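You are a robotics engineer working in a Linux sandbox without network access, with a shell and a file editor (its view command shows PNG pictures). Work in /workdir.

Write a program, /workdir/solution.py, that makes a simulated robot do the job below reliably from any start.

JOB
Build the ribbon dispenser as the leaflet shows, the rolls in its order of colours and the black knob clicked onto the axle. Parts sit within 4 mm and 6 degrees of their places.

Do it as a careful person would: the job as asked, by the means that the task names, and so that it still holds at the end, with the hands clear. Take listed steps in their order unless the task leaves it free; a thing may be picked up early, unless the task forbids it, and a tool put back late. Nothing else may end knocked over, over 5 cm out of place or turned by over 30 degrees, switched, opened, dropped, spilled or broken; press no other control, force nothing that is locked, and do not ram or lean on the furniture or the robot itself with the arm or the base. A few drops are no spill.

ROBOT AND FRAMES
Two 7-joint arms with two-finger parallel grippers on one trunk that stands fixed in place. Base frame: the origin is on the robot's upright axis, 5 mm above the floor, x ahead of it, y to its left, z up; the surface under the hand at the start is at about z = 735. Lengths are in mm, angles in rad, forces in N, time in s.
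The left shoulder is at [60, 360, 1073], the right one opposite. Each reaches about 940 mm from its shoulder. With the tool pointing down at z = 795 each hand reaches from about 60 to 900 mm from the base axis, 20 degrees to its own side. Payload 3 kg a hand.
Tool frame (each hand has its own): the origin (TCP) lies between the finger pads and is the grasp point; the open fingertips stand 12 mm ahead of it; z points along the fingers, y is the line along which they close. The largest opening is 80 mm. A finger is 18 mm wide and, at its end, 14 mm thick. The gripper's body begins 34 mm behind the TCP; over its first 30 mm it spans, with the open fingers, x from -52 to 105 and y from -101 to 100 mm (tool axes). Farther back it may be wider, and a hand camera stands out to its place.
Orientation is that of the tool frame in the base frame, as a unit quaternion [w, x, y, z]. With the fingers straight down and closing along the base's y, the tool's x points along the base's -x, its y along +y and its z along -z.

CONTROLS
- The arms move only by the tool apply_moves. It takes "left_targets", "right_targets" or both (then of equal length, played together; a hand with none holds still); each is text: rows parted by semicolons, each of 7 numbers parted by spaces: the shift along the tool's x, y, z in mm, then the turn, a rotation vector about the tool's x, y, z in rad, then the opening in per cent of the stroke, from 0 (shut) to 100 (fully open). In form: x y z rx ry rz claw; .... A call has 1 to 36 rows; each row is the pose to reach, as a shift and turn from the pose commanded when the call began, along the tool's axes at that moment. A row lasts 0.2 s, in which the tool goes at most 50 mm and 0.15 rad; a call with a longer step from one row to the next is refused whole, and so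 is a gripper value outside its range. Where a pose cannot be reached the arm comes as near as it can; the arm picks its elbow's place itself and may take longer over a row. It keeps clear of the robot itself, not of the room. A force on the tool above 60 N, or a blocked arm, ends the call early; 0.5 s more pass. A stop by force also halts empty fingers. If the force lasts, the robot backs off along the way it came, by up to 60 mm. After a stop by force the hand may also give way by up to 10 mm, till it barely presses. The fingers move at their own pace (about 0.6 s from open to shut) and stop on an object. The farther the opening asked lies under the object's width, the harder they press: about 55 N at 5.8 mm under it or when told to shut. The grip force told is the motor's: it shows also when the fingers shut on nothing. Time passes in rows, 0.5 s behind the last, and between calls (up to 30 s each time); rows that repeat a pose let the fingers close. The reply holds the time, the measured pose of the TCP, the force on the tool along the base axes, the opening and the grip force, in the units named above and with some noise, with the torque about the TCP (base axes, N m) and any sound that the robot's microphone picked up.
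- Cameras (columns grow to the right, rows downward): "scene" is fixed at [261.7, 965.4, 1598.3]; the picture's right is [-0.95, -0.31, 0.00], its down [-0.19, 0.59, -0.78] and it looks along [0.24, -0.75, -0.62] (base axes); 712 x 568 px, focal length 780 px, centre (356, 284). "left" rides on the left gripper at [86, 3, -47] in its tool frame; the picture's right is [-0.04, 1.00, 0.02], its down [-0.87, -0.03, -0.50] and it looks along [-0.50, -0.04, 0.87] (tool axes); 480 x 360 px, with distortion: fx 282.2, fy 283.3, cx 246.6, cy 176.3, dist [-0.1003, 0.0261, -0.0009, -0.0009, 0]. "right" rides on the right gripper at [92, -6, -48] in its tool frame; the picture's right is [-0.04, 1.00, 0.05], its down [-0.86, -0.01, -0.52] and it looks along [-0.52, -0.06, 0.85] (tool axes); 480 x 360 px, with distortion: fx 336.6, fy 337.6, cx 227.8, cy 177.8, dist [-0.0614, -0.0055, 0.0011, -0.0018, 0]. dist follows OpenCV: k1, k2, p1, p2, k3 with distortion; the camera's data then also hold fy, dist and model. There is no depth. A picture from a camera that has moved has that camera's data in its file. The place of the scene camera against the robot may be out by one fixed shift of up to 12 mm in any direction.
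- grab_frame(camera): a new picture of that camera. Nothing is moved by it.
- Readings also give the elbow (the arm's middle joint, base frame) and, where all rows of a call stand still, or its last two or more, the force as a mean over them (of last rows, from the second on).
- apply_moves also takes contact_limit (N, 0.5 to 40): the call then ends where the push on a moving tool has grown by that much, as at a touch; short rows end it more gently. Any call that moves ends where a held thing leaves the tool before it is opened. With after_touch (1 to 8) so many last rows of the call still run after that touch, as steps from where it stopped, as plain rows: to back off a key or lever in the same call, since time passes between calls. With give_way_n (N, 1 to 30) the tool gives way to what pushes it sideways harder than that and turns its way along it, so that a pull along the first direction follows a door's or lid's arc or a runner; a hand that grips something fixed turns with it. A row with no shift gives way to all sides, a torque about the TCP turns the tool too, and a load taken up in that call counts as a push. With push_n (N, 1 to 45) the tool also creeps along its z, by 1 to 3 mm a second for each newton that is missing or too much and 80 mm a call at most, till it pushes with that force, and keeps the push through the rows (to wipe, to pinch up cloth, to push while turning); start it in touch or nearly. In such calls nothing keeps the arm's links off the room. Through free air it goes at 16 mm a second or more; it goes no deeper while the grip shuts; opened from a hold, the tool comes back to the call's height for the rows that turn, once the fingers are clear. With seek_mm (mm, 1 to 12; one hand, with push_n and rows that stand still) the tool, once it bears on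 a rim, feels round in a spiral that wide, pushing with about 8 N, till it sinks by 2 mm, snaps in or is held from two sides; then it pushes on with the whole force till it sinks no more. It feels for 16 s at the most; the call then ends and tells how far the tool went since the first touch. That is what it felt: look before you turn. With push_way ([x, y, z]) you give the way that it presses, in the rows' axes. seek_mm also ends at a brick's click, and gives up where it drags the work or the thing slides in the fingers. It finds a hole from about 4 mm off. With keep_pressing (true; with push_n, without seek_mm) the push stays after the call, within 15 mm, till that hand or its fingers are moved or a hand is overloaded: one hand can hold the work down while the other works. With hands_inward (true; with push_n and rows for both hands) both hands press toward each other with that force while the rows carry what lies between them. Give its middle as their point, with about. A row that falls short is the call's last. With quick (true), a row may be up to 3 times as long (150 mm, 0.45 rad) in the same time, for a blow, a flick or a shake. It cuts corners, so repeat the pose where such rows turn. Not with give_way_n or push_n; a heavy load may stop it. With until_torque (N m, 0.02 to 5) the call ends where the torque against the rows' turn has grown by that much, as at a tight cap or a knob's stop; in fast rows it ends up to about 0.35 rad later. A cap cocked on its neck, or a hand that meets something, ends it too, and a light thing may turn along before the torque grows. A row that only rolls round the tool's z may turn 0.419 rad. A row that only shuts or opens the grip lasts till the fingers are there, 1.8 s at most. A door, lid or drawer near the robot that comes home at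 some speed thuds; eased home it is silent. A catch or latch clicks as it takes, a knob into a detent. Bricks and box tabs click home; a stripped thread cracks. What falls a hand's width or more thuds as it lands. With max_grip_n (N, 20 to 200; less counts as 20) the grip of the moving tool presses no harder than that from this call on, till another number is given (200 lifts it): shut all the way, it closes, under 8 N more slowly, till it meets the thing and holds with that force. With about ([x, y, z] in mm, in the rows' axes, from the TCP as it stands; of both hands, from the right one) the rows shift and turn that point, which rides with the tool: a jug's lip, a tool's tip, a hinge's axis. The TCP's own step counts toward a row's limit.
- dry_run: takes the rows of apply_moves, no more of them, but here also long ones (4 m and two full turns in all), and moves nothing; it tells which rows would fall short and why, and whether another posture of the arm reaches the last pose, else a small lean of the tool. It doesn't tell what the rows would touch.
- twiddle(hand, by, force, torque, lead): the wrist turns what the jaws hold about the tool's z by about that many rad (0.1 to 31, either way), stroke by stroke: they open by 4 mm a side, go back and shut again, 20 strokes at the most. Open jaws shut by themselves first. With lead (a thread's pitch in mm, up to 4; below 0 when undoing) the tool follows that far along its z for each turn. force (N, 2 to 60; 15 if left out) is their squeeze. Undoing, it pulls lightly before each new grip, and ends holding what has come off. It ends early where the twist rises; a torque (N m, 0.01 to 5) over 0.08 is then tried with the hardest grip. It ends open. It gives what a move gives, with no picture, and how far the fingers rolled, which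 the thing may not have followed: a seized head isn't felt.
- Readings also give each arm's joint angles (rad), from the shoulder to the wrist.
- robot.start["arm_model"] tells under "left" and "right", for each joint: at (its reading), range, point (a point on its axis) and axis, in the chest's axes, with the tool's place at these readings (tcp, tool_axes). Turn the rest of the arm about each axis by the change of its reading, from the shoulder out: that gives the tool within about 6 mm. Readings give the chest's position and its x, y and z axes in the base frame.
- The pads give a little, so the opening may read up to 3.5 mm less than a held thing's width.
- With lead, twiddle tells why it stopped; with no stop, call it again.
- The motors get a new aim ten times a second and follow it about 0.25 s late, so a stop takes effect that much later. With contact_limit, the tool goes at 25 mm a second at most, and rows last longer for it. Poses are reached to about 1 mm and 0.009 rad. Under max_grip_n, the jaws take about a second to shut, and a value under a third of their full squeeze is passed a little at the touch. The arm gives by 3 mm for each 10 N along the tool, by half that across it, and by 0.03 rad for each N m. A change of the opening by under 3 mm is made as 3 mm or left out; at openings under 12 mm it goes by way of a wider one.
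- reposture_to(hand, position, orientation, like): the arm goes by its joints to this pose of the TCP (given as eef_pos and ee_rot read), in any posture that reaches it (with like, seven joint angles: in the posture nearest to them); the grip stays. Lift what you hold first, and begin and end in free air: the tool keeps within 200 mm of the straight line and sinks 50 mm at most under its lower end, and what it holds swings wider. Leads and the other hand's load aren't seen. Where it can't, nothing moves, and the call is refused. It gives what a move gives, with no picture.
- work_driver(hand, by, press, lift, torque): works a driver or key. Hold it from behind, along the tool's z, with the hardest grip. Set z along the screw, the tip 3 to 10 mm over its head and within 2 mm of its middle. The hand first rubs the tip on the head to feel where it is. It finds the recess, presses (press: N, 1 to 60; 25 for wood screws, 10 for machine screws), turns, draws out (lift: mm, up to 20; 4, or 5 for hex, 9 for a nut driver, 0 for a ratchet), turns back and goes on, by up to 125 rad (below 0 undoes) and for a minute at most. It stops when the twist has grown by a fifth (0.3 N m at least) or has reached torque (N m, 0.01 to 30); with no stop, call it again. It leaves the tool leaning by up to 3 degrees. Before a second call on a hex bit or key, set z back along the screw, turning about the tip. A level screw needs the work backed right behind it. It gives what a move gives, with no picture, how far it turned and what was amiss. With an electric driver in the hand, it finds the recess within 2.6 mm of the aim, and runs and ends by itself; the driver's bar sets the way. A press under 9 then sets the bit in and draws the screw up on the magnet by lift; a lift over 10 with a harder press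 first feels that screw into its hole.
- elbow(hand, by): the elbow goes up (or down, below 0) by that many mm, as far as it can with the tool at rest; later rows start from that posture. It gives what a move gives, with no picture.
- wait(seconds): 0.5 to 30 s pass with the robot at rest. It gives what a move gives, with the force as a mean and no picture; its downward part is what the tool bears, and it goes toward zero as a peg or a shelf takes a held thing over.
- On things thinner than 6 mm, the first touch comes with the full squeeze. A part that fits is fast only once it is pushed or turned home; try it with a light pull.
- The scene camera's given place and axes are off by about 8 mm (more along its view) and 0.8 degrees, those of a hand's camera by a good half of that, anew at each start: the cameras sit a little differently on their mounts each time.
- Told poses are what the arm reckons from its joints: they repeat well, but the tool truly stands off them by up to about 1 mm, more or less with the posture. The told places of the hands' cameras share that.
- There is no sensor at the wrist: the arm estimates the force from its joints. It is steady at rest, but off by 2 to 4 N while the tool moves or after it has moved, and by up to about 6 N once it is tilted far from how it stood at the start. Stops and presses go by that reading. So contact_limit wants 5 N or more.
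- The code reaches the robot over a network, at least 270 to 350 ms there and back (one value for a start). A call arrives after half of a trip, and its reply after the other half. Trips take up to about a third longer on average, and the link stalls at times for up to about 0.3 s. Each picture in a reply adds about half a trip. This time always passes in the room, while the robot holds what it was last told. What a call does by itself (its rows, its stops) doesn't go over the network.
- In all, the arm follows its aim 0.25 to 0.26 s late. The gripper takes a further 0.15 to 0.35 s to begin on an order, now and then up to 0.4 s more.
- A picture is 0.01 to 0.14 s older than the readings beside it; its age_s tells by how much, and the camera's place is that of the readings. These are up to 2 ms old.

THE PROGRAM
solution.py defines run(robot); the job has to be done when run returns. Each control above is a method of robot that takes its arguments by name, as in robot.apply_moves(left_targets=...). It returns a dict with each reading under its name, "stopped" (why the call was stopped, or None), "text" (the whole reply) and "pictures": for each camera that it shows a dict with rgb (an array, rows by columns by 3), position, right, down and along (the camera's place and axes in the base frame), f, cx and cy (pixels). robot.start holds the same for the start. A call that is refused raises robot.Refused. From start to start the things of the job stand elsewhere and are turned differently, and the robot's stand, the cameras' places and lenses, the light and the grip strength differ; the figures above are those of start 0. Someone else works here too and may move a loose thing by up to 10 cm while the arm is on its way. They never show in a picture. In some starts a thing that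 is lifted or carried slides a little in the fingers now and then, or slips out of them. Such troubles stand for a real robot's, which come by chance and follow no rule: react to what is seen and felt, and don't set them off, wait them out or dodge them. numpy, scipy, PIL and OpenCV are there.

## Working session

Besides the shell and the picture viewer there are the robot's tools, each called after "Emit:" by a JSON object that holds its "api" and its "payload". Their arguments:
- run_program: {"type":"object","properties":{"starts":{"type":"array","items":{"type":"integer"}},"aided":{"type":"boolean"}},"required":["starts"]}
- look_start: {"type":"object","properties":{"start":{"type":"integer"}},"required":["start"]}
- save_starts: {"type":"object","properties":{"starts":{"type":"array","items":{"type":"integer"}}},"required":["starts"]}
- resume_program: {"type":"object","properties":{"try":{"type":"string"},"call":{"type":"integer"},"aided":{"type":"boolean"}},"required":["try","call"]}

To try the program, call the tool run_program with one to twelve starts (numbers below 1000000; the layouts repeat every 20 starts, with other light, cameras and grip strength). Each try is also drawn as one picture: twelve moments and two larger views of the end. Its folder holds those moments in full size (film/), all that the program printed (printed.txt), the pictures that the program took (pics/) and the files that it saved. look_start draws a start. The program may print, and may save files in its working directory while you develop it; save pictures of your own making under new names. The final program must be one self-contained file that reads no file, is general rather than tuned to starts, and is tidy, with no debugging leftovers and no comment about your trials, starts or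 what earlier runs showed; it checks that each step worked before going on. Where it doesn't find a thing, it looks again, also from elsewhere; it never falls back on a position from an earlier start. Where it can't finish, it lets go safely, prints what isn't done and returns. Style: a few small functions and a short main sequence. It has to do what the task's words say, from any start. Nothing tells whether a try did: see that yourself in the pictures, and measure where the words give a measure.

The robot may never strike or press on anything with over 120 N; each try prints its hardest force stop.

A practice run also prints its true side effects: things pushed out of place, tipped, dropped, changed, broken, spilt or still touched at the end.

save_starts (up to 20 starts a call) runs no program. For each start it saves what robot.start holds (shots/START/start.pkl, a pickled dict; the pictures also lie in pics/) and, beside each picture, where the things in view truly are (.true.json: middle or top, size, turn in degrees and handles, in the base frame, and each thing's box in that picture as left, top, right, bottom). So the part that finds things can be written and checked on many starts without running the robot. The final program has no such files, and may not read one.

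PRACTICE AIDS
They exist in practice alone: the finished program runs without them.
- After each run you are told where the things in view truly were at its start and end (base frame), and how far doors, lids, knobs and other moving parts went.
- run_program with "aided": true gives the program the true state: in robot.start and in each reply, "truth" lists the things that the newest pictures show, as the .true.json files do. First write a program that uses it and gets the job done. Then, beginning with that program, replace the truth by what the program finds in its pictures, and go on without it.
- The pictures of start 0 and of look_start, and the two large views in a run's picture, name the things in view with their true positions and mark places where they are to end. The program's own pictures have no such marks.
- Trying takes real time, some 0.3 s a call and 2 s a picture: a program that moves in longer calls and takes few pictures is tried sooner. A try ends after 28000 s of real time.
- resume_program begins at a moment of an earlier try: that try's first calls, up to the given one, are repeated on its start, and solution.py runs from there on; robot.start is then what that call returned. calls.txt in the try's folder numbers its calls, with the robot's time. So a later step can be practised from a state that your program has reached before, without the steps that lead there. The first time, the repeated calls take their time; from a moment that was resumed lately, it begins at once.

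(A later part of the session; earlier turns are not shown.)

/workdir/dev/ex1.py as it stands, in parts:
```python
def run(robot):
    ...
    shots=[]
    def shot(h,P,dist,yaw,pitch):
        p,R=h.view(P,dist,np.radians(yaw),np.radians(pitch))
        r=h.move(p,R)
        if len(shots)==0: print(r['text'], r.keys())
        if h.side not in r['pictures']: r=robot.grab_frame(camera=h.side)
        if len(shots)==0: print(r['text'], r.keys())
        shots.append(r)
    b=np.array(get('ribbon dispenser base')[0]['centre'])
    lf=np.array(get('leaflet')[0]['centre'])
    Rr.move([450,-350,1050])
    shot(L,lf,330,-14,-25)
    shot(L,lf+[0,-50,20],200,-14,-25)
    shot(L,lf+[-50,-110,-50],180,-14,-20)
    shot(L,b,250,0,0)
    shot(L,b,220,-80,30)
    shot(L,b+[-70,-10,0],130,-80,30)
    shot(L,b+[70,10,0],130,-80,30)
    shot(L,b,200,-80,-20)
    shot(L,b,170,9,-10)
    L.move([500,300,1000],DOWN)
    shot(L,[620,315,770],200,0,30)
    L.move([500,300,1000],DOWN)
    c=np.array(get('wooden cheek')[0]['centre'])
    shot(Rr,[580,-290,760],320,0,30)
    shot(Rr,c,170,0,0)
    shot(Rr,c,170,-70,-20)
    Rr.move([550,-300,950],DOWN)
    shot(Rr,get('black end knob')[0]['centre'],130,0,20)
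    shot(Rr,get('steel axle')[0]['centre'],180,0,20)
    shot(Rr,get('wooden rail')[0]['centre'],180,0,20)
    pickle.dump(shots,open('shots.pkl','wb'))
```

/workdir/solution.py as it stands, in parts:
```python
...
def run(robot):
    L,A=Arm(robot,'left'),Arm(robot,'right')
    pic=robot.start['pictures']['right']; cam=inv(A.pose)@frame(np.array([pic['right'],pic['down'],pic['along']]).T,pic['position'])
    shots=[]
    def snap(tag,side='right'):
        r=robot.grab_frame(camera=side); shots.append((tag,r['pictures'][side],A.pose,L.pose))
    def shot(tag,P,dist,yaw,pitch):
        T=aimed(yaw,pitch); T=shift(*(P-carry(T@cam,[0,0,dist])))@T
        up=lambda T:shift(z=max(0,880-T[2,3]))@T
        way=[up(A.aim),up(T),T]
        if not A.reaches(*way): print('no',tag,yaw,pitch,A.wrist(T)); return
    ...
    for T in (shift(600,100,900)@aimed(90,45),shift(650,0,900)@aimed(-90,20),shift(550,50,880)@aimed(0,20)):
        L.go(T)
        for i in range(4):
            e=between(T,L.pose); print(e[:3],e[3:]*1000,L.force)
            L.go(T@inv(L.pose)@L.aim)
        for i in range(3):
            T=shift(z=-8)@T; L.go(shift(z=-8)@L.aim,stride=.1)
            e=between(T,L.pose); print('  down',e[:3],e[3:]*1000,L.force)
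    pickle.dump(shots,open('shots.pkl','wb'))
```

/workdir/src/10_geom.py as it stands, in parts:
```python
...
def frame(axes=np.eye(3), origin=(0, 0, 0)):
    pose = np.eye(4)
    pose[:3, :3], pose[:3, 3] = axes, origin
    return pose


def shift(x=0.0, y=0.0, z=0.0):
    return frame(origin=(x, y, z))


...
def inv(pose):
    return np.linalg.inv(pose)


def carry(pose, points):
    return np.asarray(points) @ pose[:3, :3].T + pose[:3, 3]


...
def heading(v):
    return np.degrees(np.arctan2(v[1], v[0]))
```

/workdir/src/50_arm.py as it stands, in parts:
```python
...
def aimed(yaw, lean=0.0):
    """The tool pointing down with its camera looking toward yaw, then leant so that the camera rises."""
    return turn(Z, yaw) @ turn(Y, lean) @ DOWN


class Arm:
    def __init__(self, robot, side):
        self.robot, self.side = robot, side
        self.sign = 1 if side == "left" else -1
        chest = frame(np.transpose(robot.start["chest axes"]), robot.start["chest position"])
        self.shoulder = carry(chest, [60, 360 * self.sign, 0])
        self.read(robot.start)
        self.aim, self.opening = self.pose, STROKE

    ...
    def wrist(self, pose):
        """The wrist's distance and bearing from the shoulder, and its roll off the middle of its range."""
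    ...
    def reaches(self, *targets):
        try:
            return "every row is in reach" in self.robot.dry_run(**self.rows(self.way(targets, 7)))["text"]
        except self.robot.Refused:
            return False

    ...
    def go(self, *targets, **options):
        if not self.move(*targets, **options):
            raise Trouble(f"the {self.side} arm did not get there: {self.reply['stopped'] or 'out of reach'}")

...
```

View /workdir/dev/a.png

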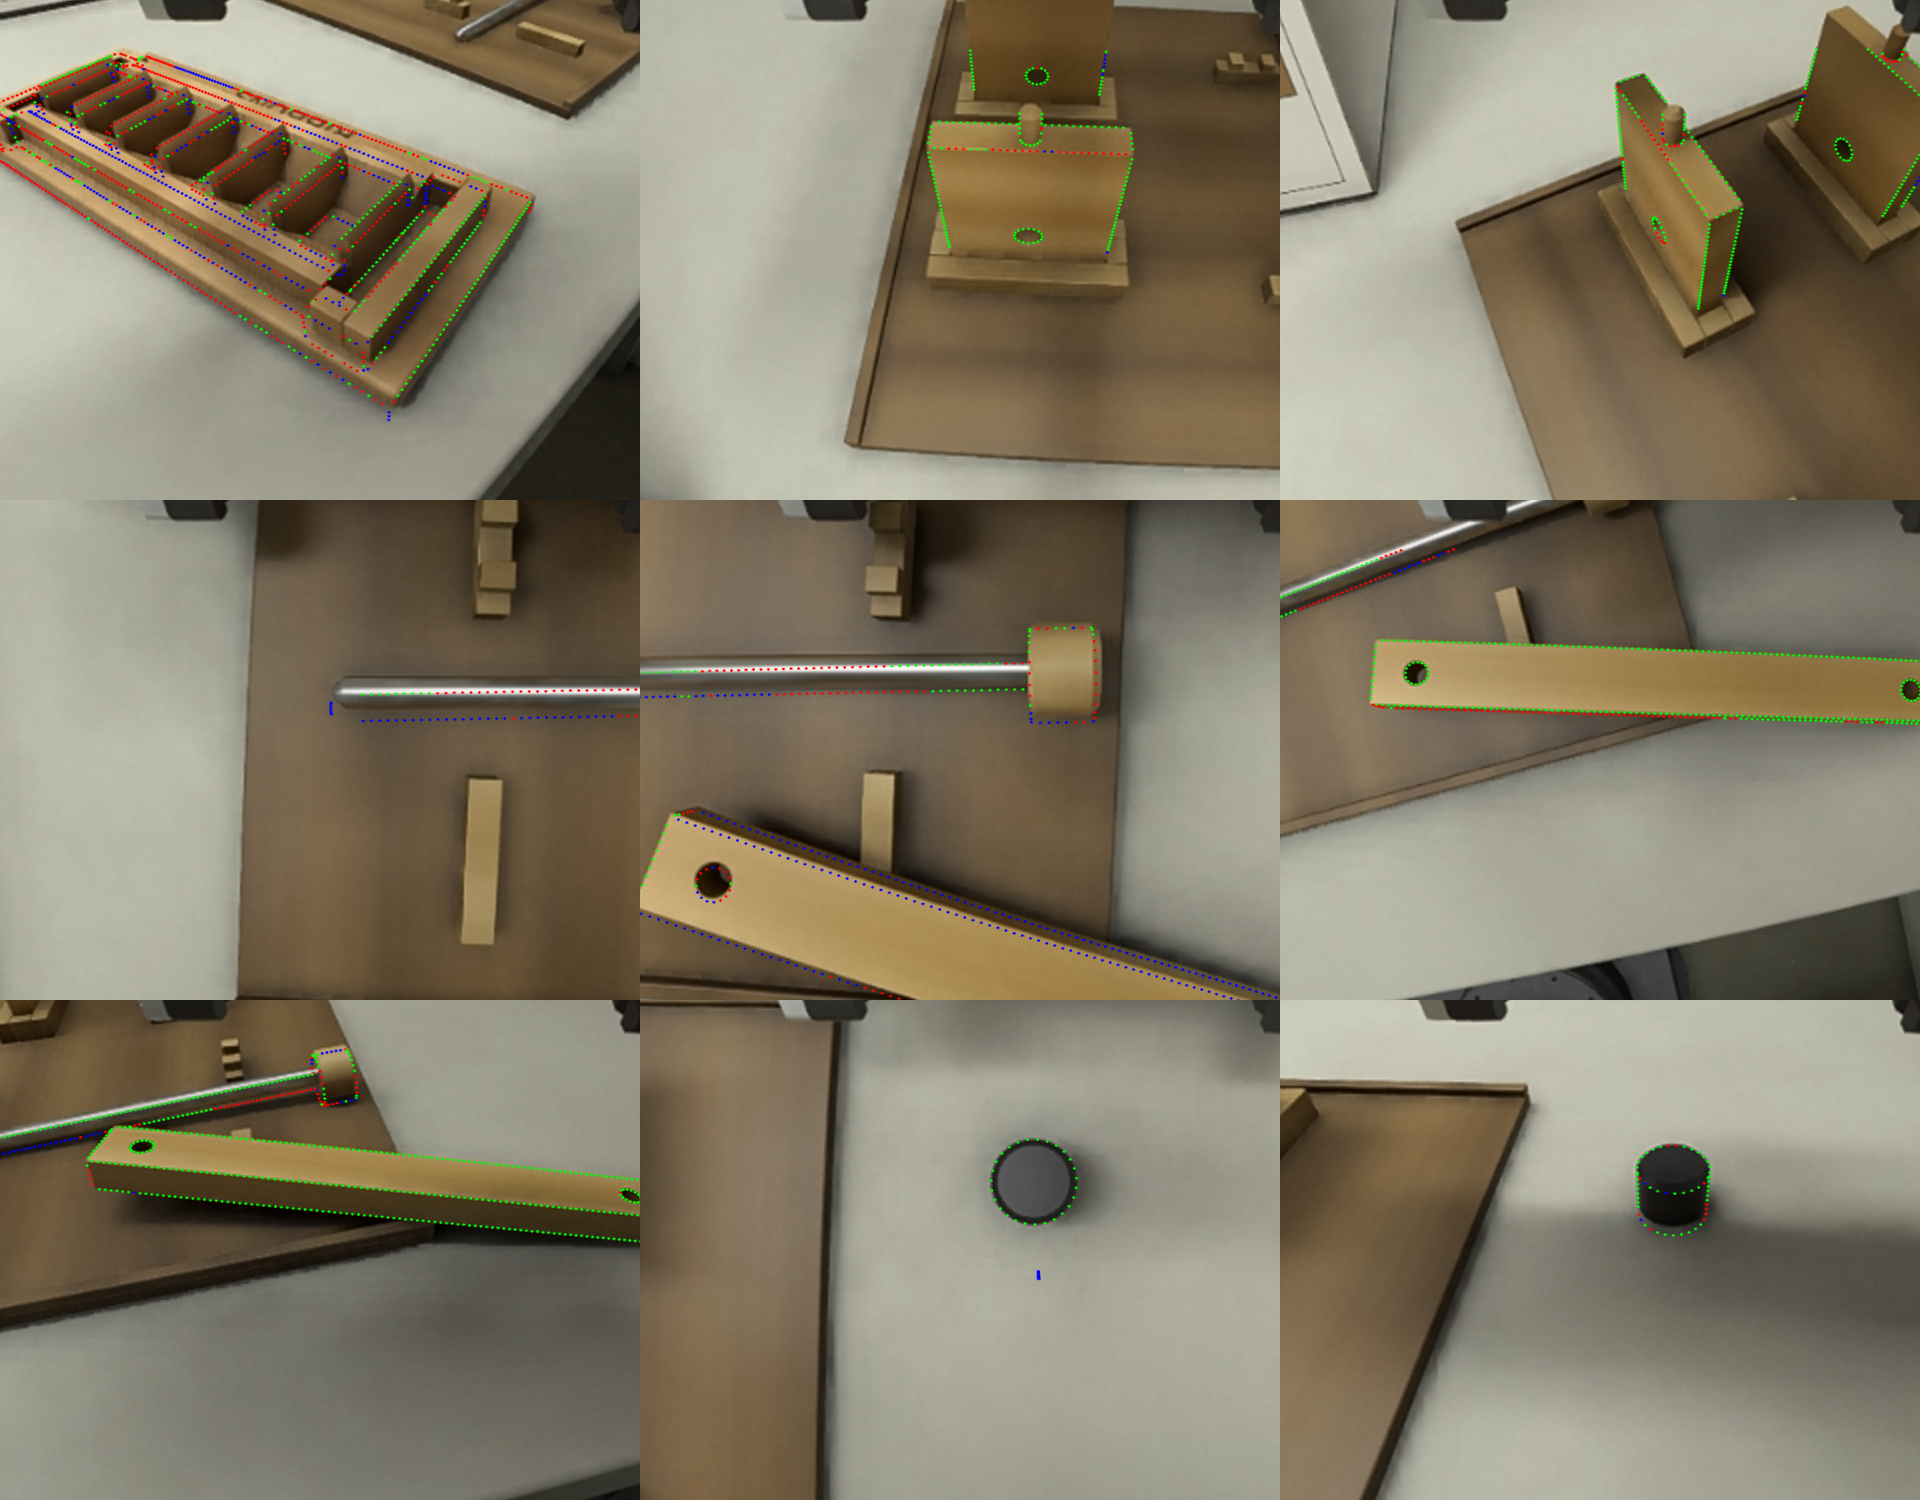

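```bash
cd /workdir; cat > dev/ex4.py <<'E'
import pickle
def run(robot):
    L,A=Arm(robot,'left'),Arm(robot,'right')
    shots=[]; truth=list(robot.start['truth'])
    for a in (L,A):
        pic=robot.start['pictures'][a.side]; a.cam=inv(a.pose)@frame(np.array([pic['right'],pic['down'],pic['along']]).T,pic['position'])
    def snap(a,tag):
        r=robot.grab_frame(camera=a.side); shots.append((tag,a.side,r['pictures'][a.side],[(h.pose,h.width) for h in (L,A)]))
        for t in r['truth']:
            if not any(u['name']==t['name'] and np.linalg.norm(np.subtract(u.get('centre',0),t.get('centre',0)))<3 for u in truth): truth.append(dict(t,at=len(shots)))
    def shot(a,tag,P,dist,yaw,lean):
        for l in range(lean,-41,-8):
            T=aimed(heading(P-a.shoulder)+yaw,l); T=shift(*(P-carry(T@a.cam,[0,-.12*dist,dist])))@T
            if a.wrist(T)[0]>690: continue
            up=lambda T:shift(z=max(0,890-T[2,3]))@T
            way=[up(a.aim),up(T),T]
            if a.reaches(*way): a.go(*way); snap(a,tag); return
        print('no',tag,yaw,lean)
    park=lambda a:a.go(shift(450,430*a.sign,1100)@aimed(0,5))
    park(L);park(A)
    get=lambda n:[np.array(t['centre']) for t in truth if t['name']==n]
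    for a in (L,A):
        for x,y,z,l in ((450,430,1100,5),(640,380,1060,10),(640,110,1060,10),(560,60,1060,-25),(450,110,1100,5)):
            a.go(shift(x,y*a.sign,z)@aimed(0,l)); snap(a,'survey')
        b=get('ribbon dispenser base')[0]
        for d,y,l in ((200,75,25),(210,60,-10),(250,0,-5),(170,0,25),(200,-80,-10),(190,-100,30)):
            shot(a,'calib',b,d,y*a.sign,l)
        for n,k in ((('ribbon roll',0),('ribbon roll',3)) if a is L else (('wooden cheek',0),('black end knob',0),('steel axle',0),('wooden rail',0))):
            for y,l in ((-40,0),(40,15)): shot(a,n,get(n)[k],180,y,l)
        park(a)
    pickle.dump((shots,truth),open('shots.pkl','wb'))
E
cat src/10_geom.py src/50_arm.py dev/ex4.py > solution.py
```

```text
(no output)
```

Emit:
{"api": "run_program", "payload": {"starts": [0,1,2,3,4,5,6,7,8,9], "aided": true}}

```text
start 0: the program ran to its end; ended at 145 s after 96 calls; force stops 0; side effects: none; picture: runs/008_start0/film.png
truly, at the start (base frame, mm): ribbon dispenser base middle [602.0, 1.0, 749.0], turned -5.0 degrees; ribbon roll middle [639.0, 200.0, 763.0], turned 11.0 degrees; ribbon roll middle [540.0, 291.0, 765.0], turned -144.0 degrees; ribbon roll middle [537.0, 340.0, 765.0], turned -148.0 degrees; ribbon roll middle [543.0, 243.0, 765.0], turned -144.0 degrees; ribbon roll middle [645.0, 322.0, 765.0], turned -144.0 degrees; ribbon roll middle [648.0, 274.0, 765.0], turned -148.0 degrees; wooden cheek middle [665.0, -319.0, 779.0], turned 74.0 degrees; wooden cheek middle [645.0, -390.0, 779.0], turned 74.0 degrees; steel axle middle [557.0, -339.0, 752.0], turned 164.0 degrees; wooden rail middle [444.0, -380.0, 749.0], turned -106.0 degrees; black end knob middle [584.0, -369.0, 748.0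], turned -49.0 degrees; parts board middle [592.0, 283.0, 747.0], turned -86.0 degrees; parts board middle [576.0, -342.0, 744.0], turned -106.0 degrees
truly, at the end (base frame, mm): ribbon dispenser base middle [602.0, 1.0, 749.0], turned -5.0 degrees; ribbon roll middle [639.0, 200.0, 763.0], turned 11.0 degrees; ribbon roll middle [540.0, 291.0, 765.0], turned -144.0 degrees; ribbon roll middle [537.0, 340.0, 765.0], turned -148.0 degrees; ribbon roll middle [543.0, 243.0, 765.0], turned -144.0 degrees; ribbon roll middle [645.0, 322.0, 765.0], turned -144.0 degrees; ribbon roll middle [648.0, 274.0, 765.0], turned -148.0 degrees; wooden cheek middle [665.0, -319.0, 779.0], turned 74.0 degrees; wooden cheek middle [645.0, -390.0, 779.0], turned 74.0 degrees; steel axle middle [557.0, -339.0, 752.0], turned 164.0 degrees; wooden rail middle [444.0, -380.0, 749.0], turned -106.0 degrees; black end knob middle [584.0, -369.0, 748.0], turned -49.0 degrees; parts board middle [576.0, -342.0, 744.0], turned -106.0 degrees; parts board middle [592.0, 283.0, 747.0], turned -86.0 degrees

start 1: the program ran to its end; ended at 142 s after 96 calls; force stops 0; side effects: none; picture: runs/008_start1/film.png
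truly, at the start (base frame, mm): ribbon dispenser base middle [622.0, -62.0, 745.0], turned -94.0 degrees; ribbon roll middle [572.0, 289.0, 762.0], turned -6.0 degrees; ribbon roll middle [673.0, 205.0, 762.0], turned -6.0 degrees; ribbon roll middle [678.0, 254.0, 762.0], turned -6.0 degrees; ribbon roll middle [568.0, 240.0, 762.0], turned -6.0 degrees; ribbon roll middle [668.0, 156.0, 762.0], turned -6.0 degrees; ribbon roll middle [563.0, 191.0, 762.0], turned -6.0 degrees; wooden cheek middle [713.0, -307.0, 776.0], turned 116.0 degrees; wooden cheek middle [749.0, -354.0, 776.0], turned 116.0 degrees; steel axle middle [639.0, -359.0, 748.0], turned -176.0 degrees; wooden rail middle [570.0, -438.0, 747.0], turned 115.0 degrees; black end knob middle [584.0, -241.0, 739.0], turned -9.0 degrees; parts board middle [618.0, 223.0, 743.0], turned -96.0 degrees; parts board middle [665.0, -363.0, 741.0], turned -64.0 degrees; yellow t-shirt middle [813.0, 553.0, 763.0], its own corners (two of the hem, then the upper outer ends) [[891.0, 563.0, 733.0], [820.0, 550.0, 732.0], [756.0, 647.0, 732.0], [873.0, 480.0, 732.0]], the middle of its top edge [727.0, 569.0, 736.0], 20% lying open
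truly, at the end (base frame, mm): ribbon dispenser base middle [622.0, -62.0, 745.0], turned -94.0 degrees; ribbon roll middle [572.0, 289.0, 762.0], turned -6.0 degrees; ribbon roll middle [673.0, 205.0, 762.0], turned -6.0 degrees; ribbon roll middle [678.0, 254.0, 762.0], turned -6.0 degrees; ribbon roll middle [568.0, 240.0, 762.0], turned -6.0 degrees; ribbon roll middle [668.0, 156.0, 762.0], turned -6.0 degrees; ribbon roll middle [563.0, 191.0, 762.0], turned -6.0 degrees; wooden cheek middle [713.0, -307.0, 776.0], turned 116.0 degrees; wooden cheek middle [749.0, -354.0, 776.0], turned 116.0 degrees; steel axle middle [639.0, -359.0, 748.0], turned -176.0 degrees; wooden rail middle [570.0, -438.0, 747.0], turned 115.0 degrees; black end knob middle [584.0, -241.0, 739.0], turned -9.0 degrees; folded blue t-shirt middle [547.0, 653.0, 762.0], turned -84.0 degrees; parts board middle [665.0, -363.0, 741.0], turned -64.0 degrees; folded blue t-shirt middle [557.0, 658.0, 741.0], turned -87.0 degrees

start 2: the program ran to its end; ended at 124 s after 87 calls; force stops 0; side effects: none; picture: runs/008_start2/film.png
truly, at the start (base frame, mm): ribbon dispenser base middle [712.0, 165.0, 763.0], turned 166.0 degrees; ribbon roll middle [738.0, 462.0, 781.0], turned 10.0 degrees; ribbon roll middle [750.0, 413.0, 781.0], turned -151.0 degrees; ribbon roll middle [637.0, 413.0, 781.0], turned 10.0 degrees; ribbon roll middle [648.0, 364.0, 781.0], turned 16.0 degrees; ribbon roll middle [625.0, 461.0, 781.0], turned -170.0 degrees; ribbon roll middle [761.0, 365.0, 781.0], turned -103.0 degrees; wooden cheek middle [813.0, -214.0, 795.0], turned 66.0 degrees; wooden cheek middle [782.0, -284.0, 795.0], turned 66.0 degrees; steel axle middle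 [699.0, -220.0, 767.0], turned 156.0 degrees; wooden rail middle [588.0, -152.0, 755.0], turned 67.0 degrees; black end knob middle [806.0, -173.0, 763.0], turned -153.0 degrees; parts board middle [691.0, 412.0, 761.0], turned -77.0 degrees; parts board middle [719.0, -225.0, 759.0], turned -114.0 degrees
truly, at the end (base frame, mm): ribbon dispenser base middle [712.0, 165.0, 763.0], turned 166.0 degrees; ribbon roll middle [738.0, 462.0, 781.0], turned 10.0 degrees; ribbon roll middle [750.0, 413.0, 781.0], turned -151.0 degrees; ribbon roll middle [637.0, 413.0, 781.0], turned 10.0 degrees; ribbon roll middle [648.0, 364.0, 781.0], turned 16.0 degrees; ribbon roll middle [625.0, 461.0, 781.0], turned -170.0 degrees; ribbon roll middle [761.0, 365.0, 781.0], turned -103.0 degrees; wooden cheek middle [813.0, -214.0, 795.0], turned 66.0 degrees; wooden cheek middle [782.0, -284.0, 795.0], turned 66.0 degrees; steel axle middle [699.0, -220.0, 767.0], turned 156.0 degrees; wooden rail middle [588.0, -152.0, 755.0], turned 67.0 degrees; black end knob middle [806.0, -173.0, 763.0], turned -153.0 degrees; parts board middle [691.0, 412.0, 761.0], turned -77.0 degrees
no calib -75 25
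no calib 80 -10
no calib 100 30

start 3: the program ran to its end; ended at 139 s after 96 calls; force stops 0; side effects: none; picture: runs/008_start3/film.png
truly, at the start (base frame, mm): ribbon dispenser base middle [608.0, 47.0, 746.0], turned -18.0 degrees; ribbon roll middle [714.0, 209.0, 764.0], turned 168.0 degrees; ribbon roll middle [605.0, 301.0, 765.0], turned 131.0 degrees; ribbon roll middle [611.0, 355.0, 764.0], turned 174.0 degrees; ribbon roll middle [725.0, 315.0, 764.0], turned 174.0 degrees; ribbon roll middle [720.0, 262.0, 764.0], turned 174.0 degrees; ribbon roll middle [600.0, 249.0, 764.0], turned 173.0 degrees; wooden cheek middle [764.0, -224.0, 779.0], turned 86.0 degrees; wooden cheek middle [758.0, -306.0, 779.0], turned 86.0 degrees; steel axle middle [655.0, -283.0, 745.0], turned 9.0 degrees; wooden rail middle [547.0, -285.0, 750.0], turned 107.0 degrees; black end knob middle [767.0, -377.0, 745.0], turned 12.0 degrees; parts board middle [660.0, 282.0, 744.0], turned -96.0 degrees; parts board middle [673.0, -269.0, 741.0], turned -94.0 degrees; yellow t-shirt middle [869.0, 587.0, 762.0], its own corners (two of the hem, then the upper outer ends) [[948.0, 595.0, 732.0], [876.0, 584.0, 732.0], [816.0, 684.0, 732.0], [927.0, 513.0, 732.0]], the middle of its top edge [784.0, 607.0, 736.0], 20% lying open; folded blue t-shirt middle [608.0, 698.0, 762.0], turned -87.0 degrees
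truly, at the end (base frame, mm): ribbon dispenser base middle [608.0, 47.0, 746.0], turned -18.0 degrees; ribbon roll middle [714.0, 209.0, 764.0], turned 168.0 degrees; ribbon roll middle [605.0, 301.0, 765.0], turned 131.0 degrees; ribbon roll middle [611.0, 355.0, 764.0], turned 174.0 degrees; ribbon roll middle [725.0, 315.0, 764.0], turned 174.0 degrees; ribbon roll middle [720.0, 262.0, 764.0], turned 174.0 degrees; ribbon roll middle [600.0, 249.0, 764.0], turned 173.0 degrees; wooden cheek middle [764.0, -224.0, 779.0], turned 86.0 degrees; wooden cheek middle [758.0, -306.0, 779.0], turned 86.0 degrees; steel axle middle [655.0, -283.0, 745.0], turned 9.0 degrees; wooden rail middle [547.0, -285.0, 750.0], turned 107.0 degrees; black end knob middle [767.0, -377.0, 745.0], turned 12.0 degrees; parts board middle [660.0, 282.0, 744.0], turned -96.0 degrees

start 4: the program ran to its end; ended at 126 s after 90 calls; force stops 0; side effects: none; picture: runs/008_start4/film.png
truly, at the start (base frame, mm): ribbon dispenser base middle [724.0, -75.0, 763.0], turned -33.0 degrees; ribbon roll middle [802.0, 123.0, 780.0], turned 90.0 degrees; ribbon roll middle [691.0, 239.0, 780.0], turned 163.0 degrees; ribbon roll middle [798.0, 219.0, 780.0], turned -178.0 degrees; ribbon roll middle [693.0, 191.0, 780.0], turned 167.0 degrees; ribbon roll middle [800.0, 171.0, 780.0], turned 141.0 degrees; ribbon roll middle [695.0, 143.0, 780.0], turned 117.0 degrees; wooden cheek middle [870.0, -396.0, 793.0], turned 83.0 degrees; wooden cheek middle [861.0, -470.0, 793.0], turned 83.0 degrees; steel axle middle [783.0, -425.0, 762.0], turned 81.0 degrees; wooden rail middle [646.0, -315.0, 755.0], turned -92.0 degrees; black end knob middle [796.0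, -509.0, 763.0], turned -79.0 degrees; parts board middle [744.0, 181.0, 761.0], turned -88.0 degrees; parts board middle [786.0, -432.0, 758.0], turned -97.0 degrees
truly, at the end (base frame, mm): ribbon dispenser base middle [724.0, -75.0, 763.0], turned -33.0 degrees; ribbon roll middle [802.0, 123.0, 780.0], turned 90.0 degrees; ribbon roll middle [691.0, 239.0, 780.0], turned 163.0 degrees; ribbon roll middle [798.0, 219.0, 780.0], turned -178.0 degrees; ribbon roll middle [693.0, 191.0, 780.0], turned 167.0 degrees; ribbon roll middle [800.0, 171.0, 780.0], turned 141.0 degrees; ribbon roll middle [695.0, 143.0, 780.0], turned 117.0 degrees; wooden cheek middle [870.0, -396.0, 793.0], turned 83.0 degrees; wooden cheek middle [861.0, -470.0, 793.0], turned 83.0 degrees; steel axle middle [783.0, -425.0, 762.0], turned 81.0 degrees; wooden rail middle [646.0, -315.0, 755.0], turned -92.0 degrees; black end knob middle [796.0, -509.0, 763.0], turned -79.0 degrees
no calib -80 -10
no calib -100 30

start 5: the program ran to its end; ended at 140 s after 96 calls; force stops 0; side effects: none; picture: runs/008_start5/film.png
truly, at the start (base frame, mm): ribbon dispenser base middle [599.0, 157.0, 753.0], turned -142.0 degrees; ribbon roll middle [650.0, 361.0, 770.0], turned 7.0 degrees; ribbon roll middle [532.0, 420.0, 770.0], turned 7.0 degrees; ribbon roll middle [538.0, 371.0, 770.0], turned 7.0 degrees; ribbon roll middle [637.0, 459.0, 770.0], turned 7.0 degrees; ribbon roll middle [525.0, 470.0, 770.0], turned 7.0 degrees; ribbon roll middle [644.0, 410.0, 770.0], turned 7.0 degrees; wooden cheek middle [704.0, -226.0, 784.0], turned 85.0 degrees; wooden cheek middle [723.0, -279.0, 784.0], turned 92.0 degrees; steel axle middle [615.0, -251.0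, 755.0], turned -136.0 degrees; wooden rail middle [508.0, -119.0, 752.0], turned 83.0 degrees; black end knob middle [711.0, -177.0, 753.0], turned 59.0 degrees; parts board middle [585.0, 415.0, 751.0], turned -83.0 degrees
truly, at the end (base frame, mm): ribbon dispenser base middle [599.0, 157.0, 753.0], turned -142.0 degrees; ribbon roll middle [650.0, 361.0, 770.0], turned 7.0 degrees; ribbon roll middle [532.0, 420.0, 770.0], turned 7.0 degrees; ribbon roll middle [538.0, 371.0, 770.0], turned 7.0 degrees; ribbon roll middle [637.0, 459.0, 770.0], turned 7.0 degrees; ribbon roll middle [525.0, 470.0, 770.0], turned 7.0 degrees; ribbon roll middle [644.0, 410.0, 770.0], turned 7.0 degrees; wooden cheek middle [704.0, -226.0, 784.0], turned 85.0 degrees; wooden cheek middle [723.0, -279.0, 784.0], turned 92.0 degrees; steel axle middle [615.0, -251.0, 755.0], turned -136.0 degrees; wooden rail middle [508.0, -119.0, 752.0], turned 83.0 degrees; black end knob middle [711.0, -177.0, 753.0], turned 59.0 degrees; parts board middle [585.0, 415.0, 751.0], turned -83.0 degrees; parts board middle [641.0, -252.0, 748.0], turned -88.0 degrees

start 6: the program ran to its end; ended at 147 s after 96 calls; force stops 0; side effects: none; picture: runs/008_start6/film.png
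truly, at the start (base frame, mm): ribbon dispenser base middle [537.0, -13.0, 751.0], turned 9.0 degrees; ribbon roll middle [673.0, 305.0, 768.0], turned 160.0 degrees; ribbon roll middle [565.0, 277.0, 768.0], turned -143.0 degrees; ribbon roll middle [564.0, 326.0, 768.0], turned 157.0 degrees; ribbon roll middle [675.0, 256.0, 768.0], turned 142.0 degrees; ribbon roll middle [672.0, 354.0, 768.0], turned -179.0 degrees; ribbon roll middle [562.0, 375.0, 768.0], turned 159.0 degrees; wooden cheek middle [673.0, -210.0, 781.0], turned 90.0 degrees; wooden cheek middle [673.0, -285.0, 781.0], turned 89.0 degrees; steel axle middle [544.0, -263.0, 749.0], turned 169.0 degrees; wooden rail middle [474.0, -358.0, 752.0], turned 72.0 degrees; black end knob middle [674.0, -425.0, 744.0], turned -69.0 degrees; parts board middle [616.0, 315.0, 749.0], turned -88.0 degrees; parts board middle [593.0, -256.0, 746.0], turned -91.0 degrees; leaflet middle [902.0, 65.0, 869.0], turned -104.0 degrees
truly, at the end (base frame, mm): ribbon dispenser base middle [537.0, -13.0, 751.0], turned 9.0 degrees; ribbon roll middle [673.0, 305.0, 768.0], turned 160.0 degrees; ribbon roll middle [565.0, 277.0, 768.0], turned -143.0 degrees; ribbon roll middle [564.0, 326.0, 768.0], turned 157.0 degrees; ribbon roll middle [675.0, 256.0, 768.0], turned 142.0 degrees; ribbon roll middle [672.0, 354.0, 768.0], turned -179.0 degrees; ribbon roll middle [562.0, 375.0, 768.0], turned 159.0 degrees; wooden cheek middle [673.0, -210.0, 781.0], turned 90.0 degrees; wooden cheek middle [673.0, -285.0, 781.0], turned 89.0 degrees; steel axle middle [544.0, -263.0, 749.0], turned 169.0 degrees; wooden rail middle [474.0, -358.0, 752.0], turned 72.0 degrees; black end knob middle [674.0, -425.0, 744.0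], turned -69.0 degrees; parts board middle [616.0, 315.0, 749.0], turned -88.0 degrees; parts board middle [593.0, -256.0, 746.0], turned -91.0 degrees

start 7: the program ran to its end; ended at 140 s after 96 calls; force stops 0; side effects: none; picture: runs/008_start7/film.png
truly, at the start (base frame, mm): ribbon dispenser base middle [701.0, -54.0, 756.0], turned -137.0 degrees; ribbon roll middle [701.0, 293.0, 772.0], turned -150.0 degrees; ribbon roll middle [767.0, 181.0, 772.0], turned 156.0 degrees; ribbon roll middle [680.0, 249.0, 772.0], turned -166.0 degrees; ribbon roll middle [722.0, 337.0, 773.0], turned 73.0 degrees; ribbon roll middle [788.0, 225.0, 772.0], turned 160.0 degrees; ribbon roll middle [809.0, 269.0, 772.0], turned -164.0 degrees; wooden cheek middle [809.0, -302.0, 786.0], turned 86.0 degrees; wooden cheek middle [804.0, -376.0, 786.0], turned 86.0 degrees; steel axle middle [683.0, -359.0, 754.0], turned 167.0 degrees; wooden rail middle [601.0, -334.0, 757.0], turned -61.0 degrees; black end knob middle [771.0, -429.0, 755.0], turned 15.0 degrees; parts board middle [743.0, 260.0, 754.0], turned -115.0 degrees; parts board middle [726.0, -343.0, 751.0], turned -94.0 degrees
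truly, at the end (base frame, mm): ribbon dispenser base middle [701.0, -54.0, 756.0], turned -137.0 degrees; ribbon roll middle [701.0, 293.0, 772.0], turned -150.0 degrees; ribbon roll middle [767.0, 181.0, 772.0], turned 156.0 degrees; ribbon roll middle [680.0, 249.0, 772.0], turned -166.0 degrees; ribbon roll middle [722.0, 337.0, 773.0], turned 73.0 degrees; ribbon roll middle [788.0, 225.0, 772.0], turned 160.0 degrees; ribbon roll middle [809.0, 269.0, 772.0], turned -164.0 degrees; wooden cheek middle [809.0, -302.0, 786.0], turned 86.0 degrees; wooden cheek middle [804.0, -376.0, 786.0], turned 86.0 degrees; steel axle middle [683.0, -359.0, 754.0], turned 167.0 degrees; wooden rail middle [601.0, -334.0, 757.0], turned -61.0 degrees; black end knob middle [771.0, -429.0, 755.0], turned 15.0 degrees

start 8: the program ran to its end; ended at 141 s after 96 calls; force stops 0; side effects: none; picture: runs/008_start8/film.png
truly, at the start (base frame, mm): ribbon dispenser base middle [658.0, 66.0, 762.0], turned -150.0 degrees; ribbon roll middle [694.0, 290.0, 779.0], turned -35.0 degrees; ribbon roll middle [600.0, 385.0, 779.0], turned -16.0 degrees; ribbon roll middle [684.0, 241.0, 779.0], turned 109.0 degrees; ribbon roll middle [590.0, 336.0, 779.0], turned -16.0 degrees; ribbon roll middle [581.0, 287.0, 779.0], turned -18.0 degrees; ribbon roll middle [704.0, 339.0, 779.0], turned 171.0 degrees; wooden cheek middle [750.0, -119.0, 793.0], turned 103.0 degrees; wooden cheek middle [775.0, -170.0, 793.0], turned 107.0 degrees; steel axle middle [681.0, -188.0, 760.0], turned 39.0 degrees; wooden rail middle [547.0, -265.0, 760.0], turned 91.0 degrees; black end knob middle [625.0, -223.0, 761.0], turned 167.0 degrees; parts board middle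 [640.0, 314.0, 760.0], turned -101.0 degrees; parts board middle [681.0, -184.0, 757.0], turned -77.0 degrees
truly, at the end (base frame, mm): ribbon dispenser base middle [658.0, 66.0, 762.0], turned -150.0 degrees; ribbon roll middle [694.0, 290.0, 779.0], turned -35.0 degrees; ribbon roll middle [600.0, 385.0, 779.0], turned -16.0 degrees; ribbon roll middle [684.0, 241.0, 779.0], turned 109.0 degrees; ribbon roll middle [590.0, 336.0, 779.0], turned -16.0 degrees; ribbon roll middle [581.0, 287.0, 779.0], turned -18.0 degrees; ribbon roll middle [704.0, 339.0, 779.0], turned 171.0 degrees; wooden cheek middle [750.0, -119.0, 793.0], turned 103.0 degrees; wooden cheek middle [775.0, -170.0, 793.0], turned 107.0 degrees; steel axle middle [681.0, -188.0, 760.0], turned 39.0 degrees; wooden rail middle [547.0, -265.0, 760.0], turned 91.0 degrees; black end knob middle [625.0, -223.0, 761.0], turned 167.0 degrees; parts board middle [640.0, 314.0, 760.0], turned -101.0 degrees

start 9: the program ran to its end; ended at 137 s after 96 calls; force stops 0; side effects: none; picture: runs/008_start9/film.png
truly, at the start (base frame, mm): ribbon dispenser base middle [727.0, -8.0, 746.0], turned 129.0 degrees; ribbon roll middle [626.0, 275.0, 764.0], turned -1.0 degrees; ribbon roll middle [627.0, 327.0, 764.0], turned -1.0 degrees; ribbon roll middle [624.0, 223.0, 764.0], turned -1.0 degrees; ribbon roll middle [742.0, 298.0, 764.0], turned -1.0 degrees; ribbon roll middle [740.0, 246.0, 764.0], turned -1.0 degrees; ribbon roll middle [739.0, 194.0, 764.0], turned -1.0 degrees; wooden cheek middle [784.0, -239.0, 779.0], turned 77.0 degrees; wooden cheek middle [765.0, -317.0, 779.0], turned 77.0 degrees; steel axle middle [667.0, -246.0, 750.0], turned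 -23.0 degrees; wooden rail middle [542.0, -284.0, 747.0], turned -73.0 degrees; black end knob middle [701.0, -374.0, 746.0], turned -96.0 degrees; parts board middle [689.0, -268.0, 741.0], turned -103.0 degrees; parts board middle [681.0, 260.0, 744.0], turned -91.0 degrees
truly, at the end (base frame, mm): ribbon dispenser base middle [727.0, -8.0, 746.0], turned 129.0 degrees; ribbon roll middle [626.0, 275.0, 764.0], turned -1.0 degrees; ribbon roll middle [627.0, 327.0, 764.0], turned -1.0 degrees; ribbon roll middle [624.0, 223.0, 764.0], turned -1.0 degrees; ribbon roll middle [742.0, 298.0, 764.0], turned -1.0 degrees; ribbon roll middle [740.0, 246.0, 764.0], turned -1.0 degrees; ribbon roll middle [739.0, 194.0, 764.0], turned -1.0 degrees; wooden cheek middle [784.0, -239.0, 779.0], turned 77.0 degrees; wooden cheek middle [765.0, -317.0, 779.0], turned 77.0 degrees; steel axle middle [667.0, -246.0, 750.0], turned -23.0 degrees; wooden rail middle [542.0, -284.0, 747.0], turned -73.0 degrees; black end knob middle [701.0, -374.0, 746.0], turned -96.0 degrees
```

```bash
cd /workdir; python3 - <<'E'
import pickle,cv2,numpy as np
rows=[]
for s in (1,2,4,8):
    sh,tr=pickle.load(open(f'runs/008_start{s}/shots.pkl','rb'))
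    sv=[x for x in sh if x[0]=='survey']
    rows.append(np.hstack([sv[i][2]['rgb'][::-1,::-1,::-1] for i in (3,4,5,9)]))
cv2.imwrite('dev/a.png',np.vstack(rows))
for s in range(10):
    sh,tr=pickle.load(open(f'runs/008_start{s}/shots.pkl','rb'))
    print(s,[(t['centre'],t['yaw'],t['size']) for t in tr if t['name']=='leaflet'])
E
```

```text
0 [([935.0, 36.0, 867.0], -90.0, [420.0, 193.0, 265.0])]
1 [([932.0, -33.0, 864.0], -85.0, [420.0, 193.0, 265.0])]
2 [([1035.0, 58.0, 882.0], -101.0, [420.0, 193.0, 265.0])]
3 [([980.0, -113.0, 863.0], -86.0, [420.0, 193.0, 265.0])]
4 [([1014.0, -68.0, 882.0], -86.0, [420.0, 193.0, 265.0])]
5 [([935.0, 129.0, 871.0], -80.0, [420.0, 193.0, 265.0])]
6 [([902.0, 65.0, 869.0], -104.0, [420.0, 193.0, 265.0])]
7 [([1024.0, -55.0, 874.0], -88.0, [420.0, 193.0, 265.0])]
8 [([967.0, 22.0, 880.0], -90.0, [420.0, 193.0, 265.0])]
9 [([1006.0, -90.0, 864.0], -104.0, [420.0, 193.0, 265.0])]
```

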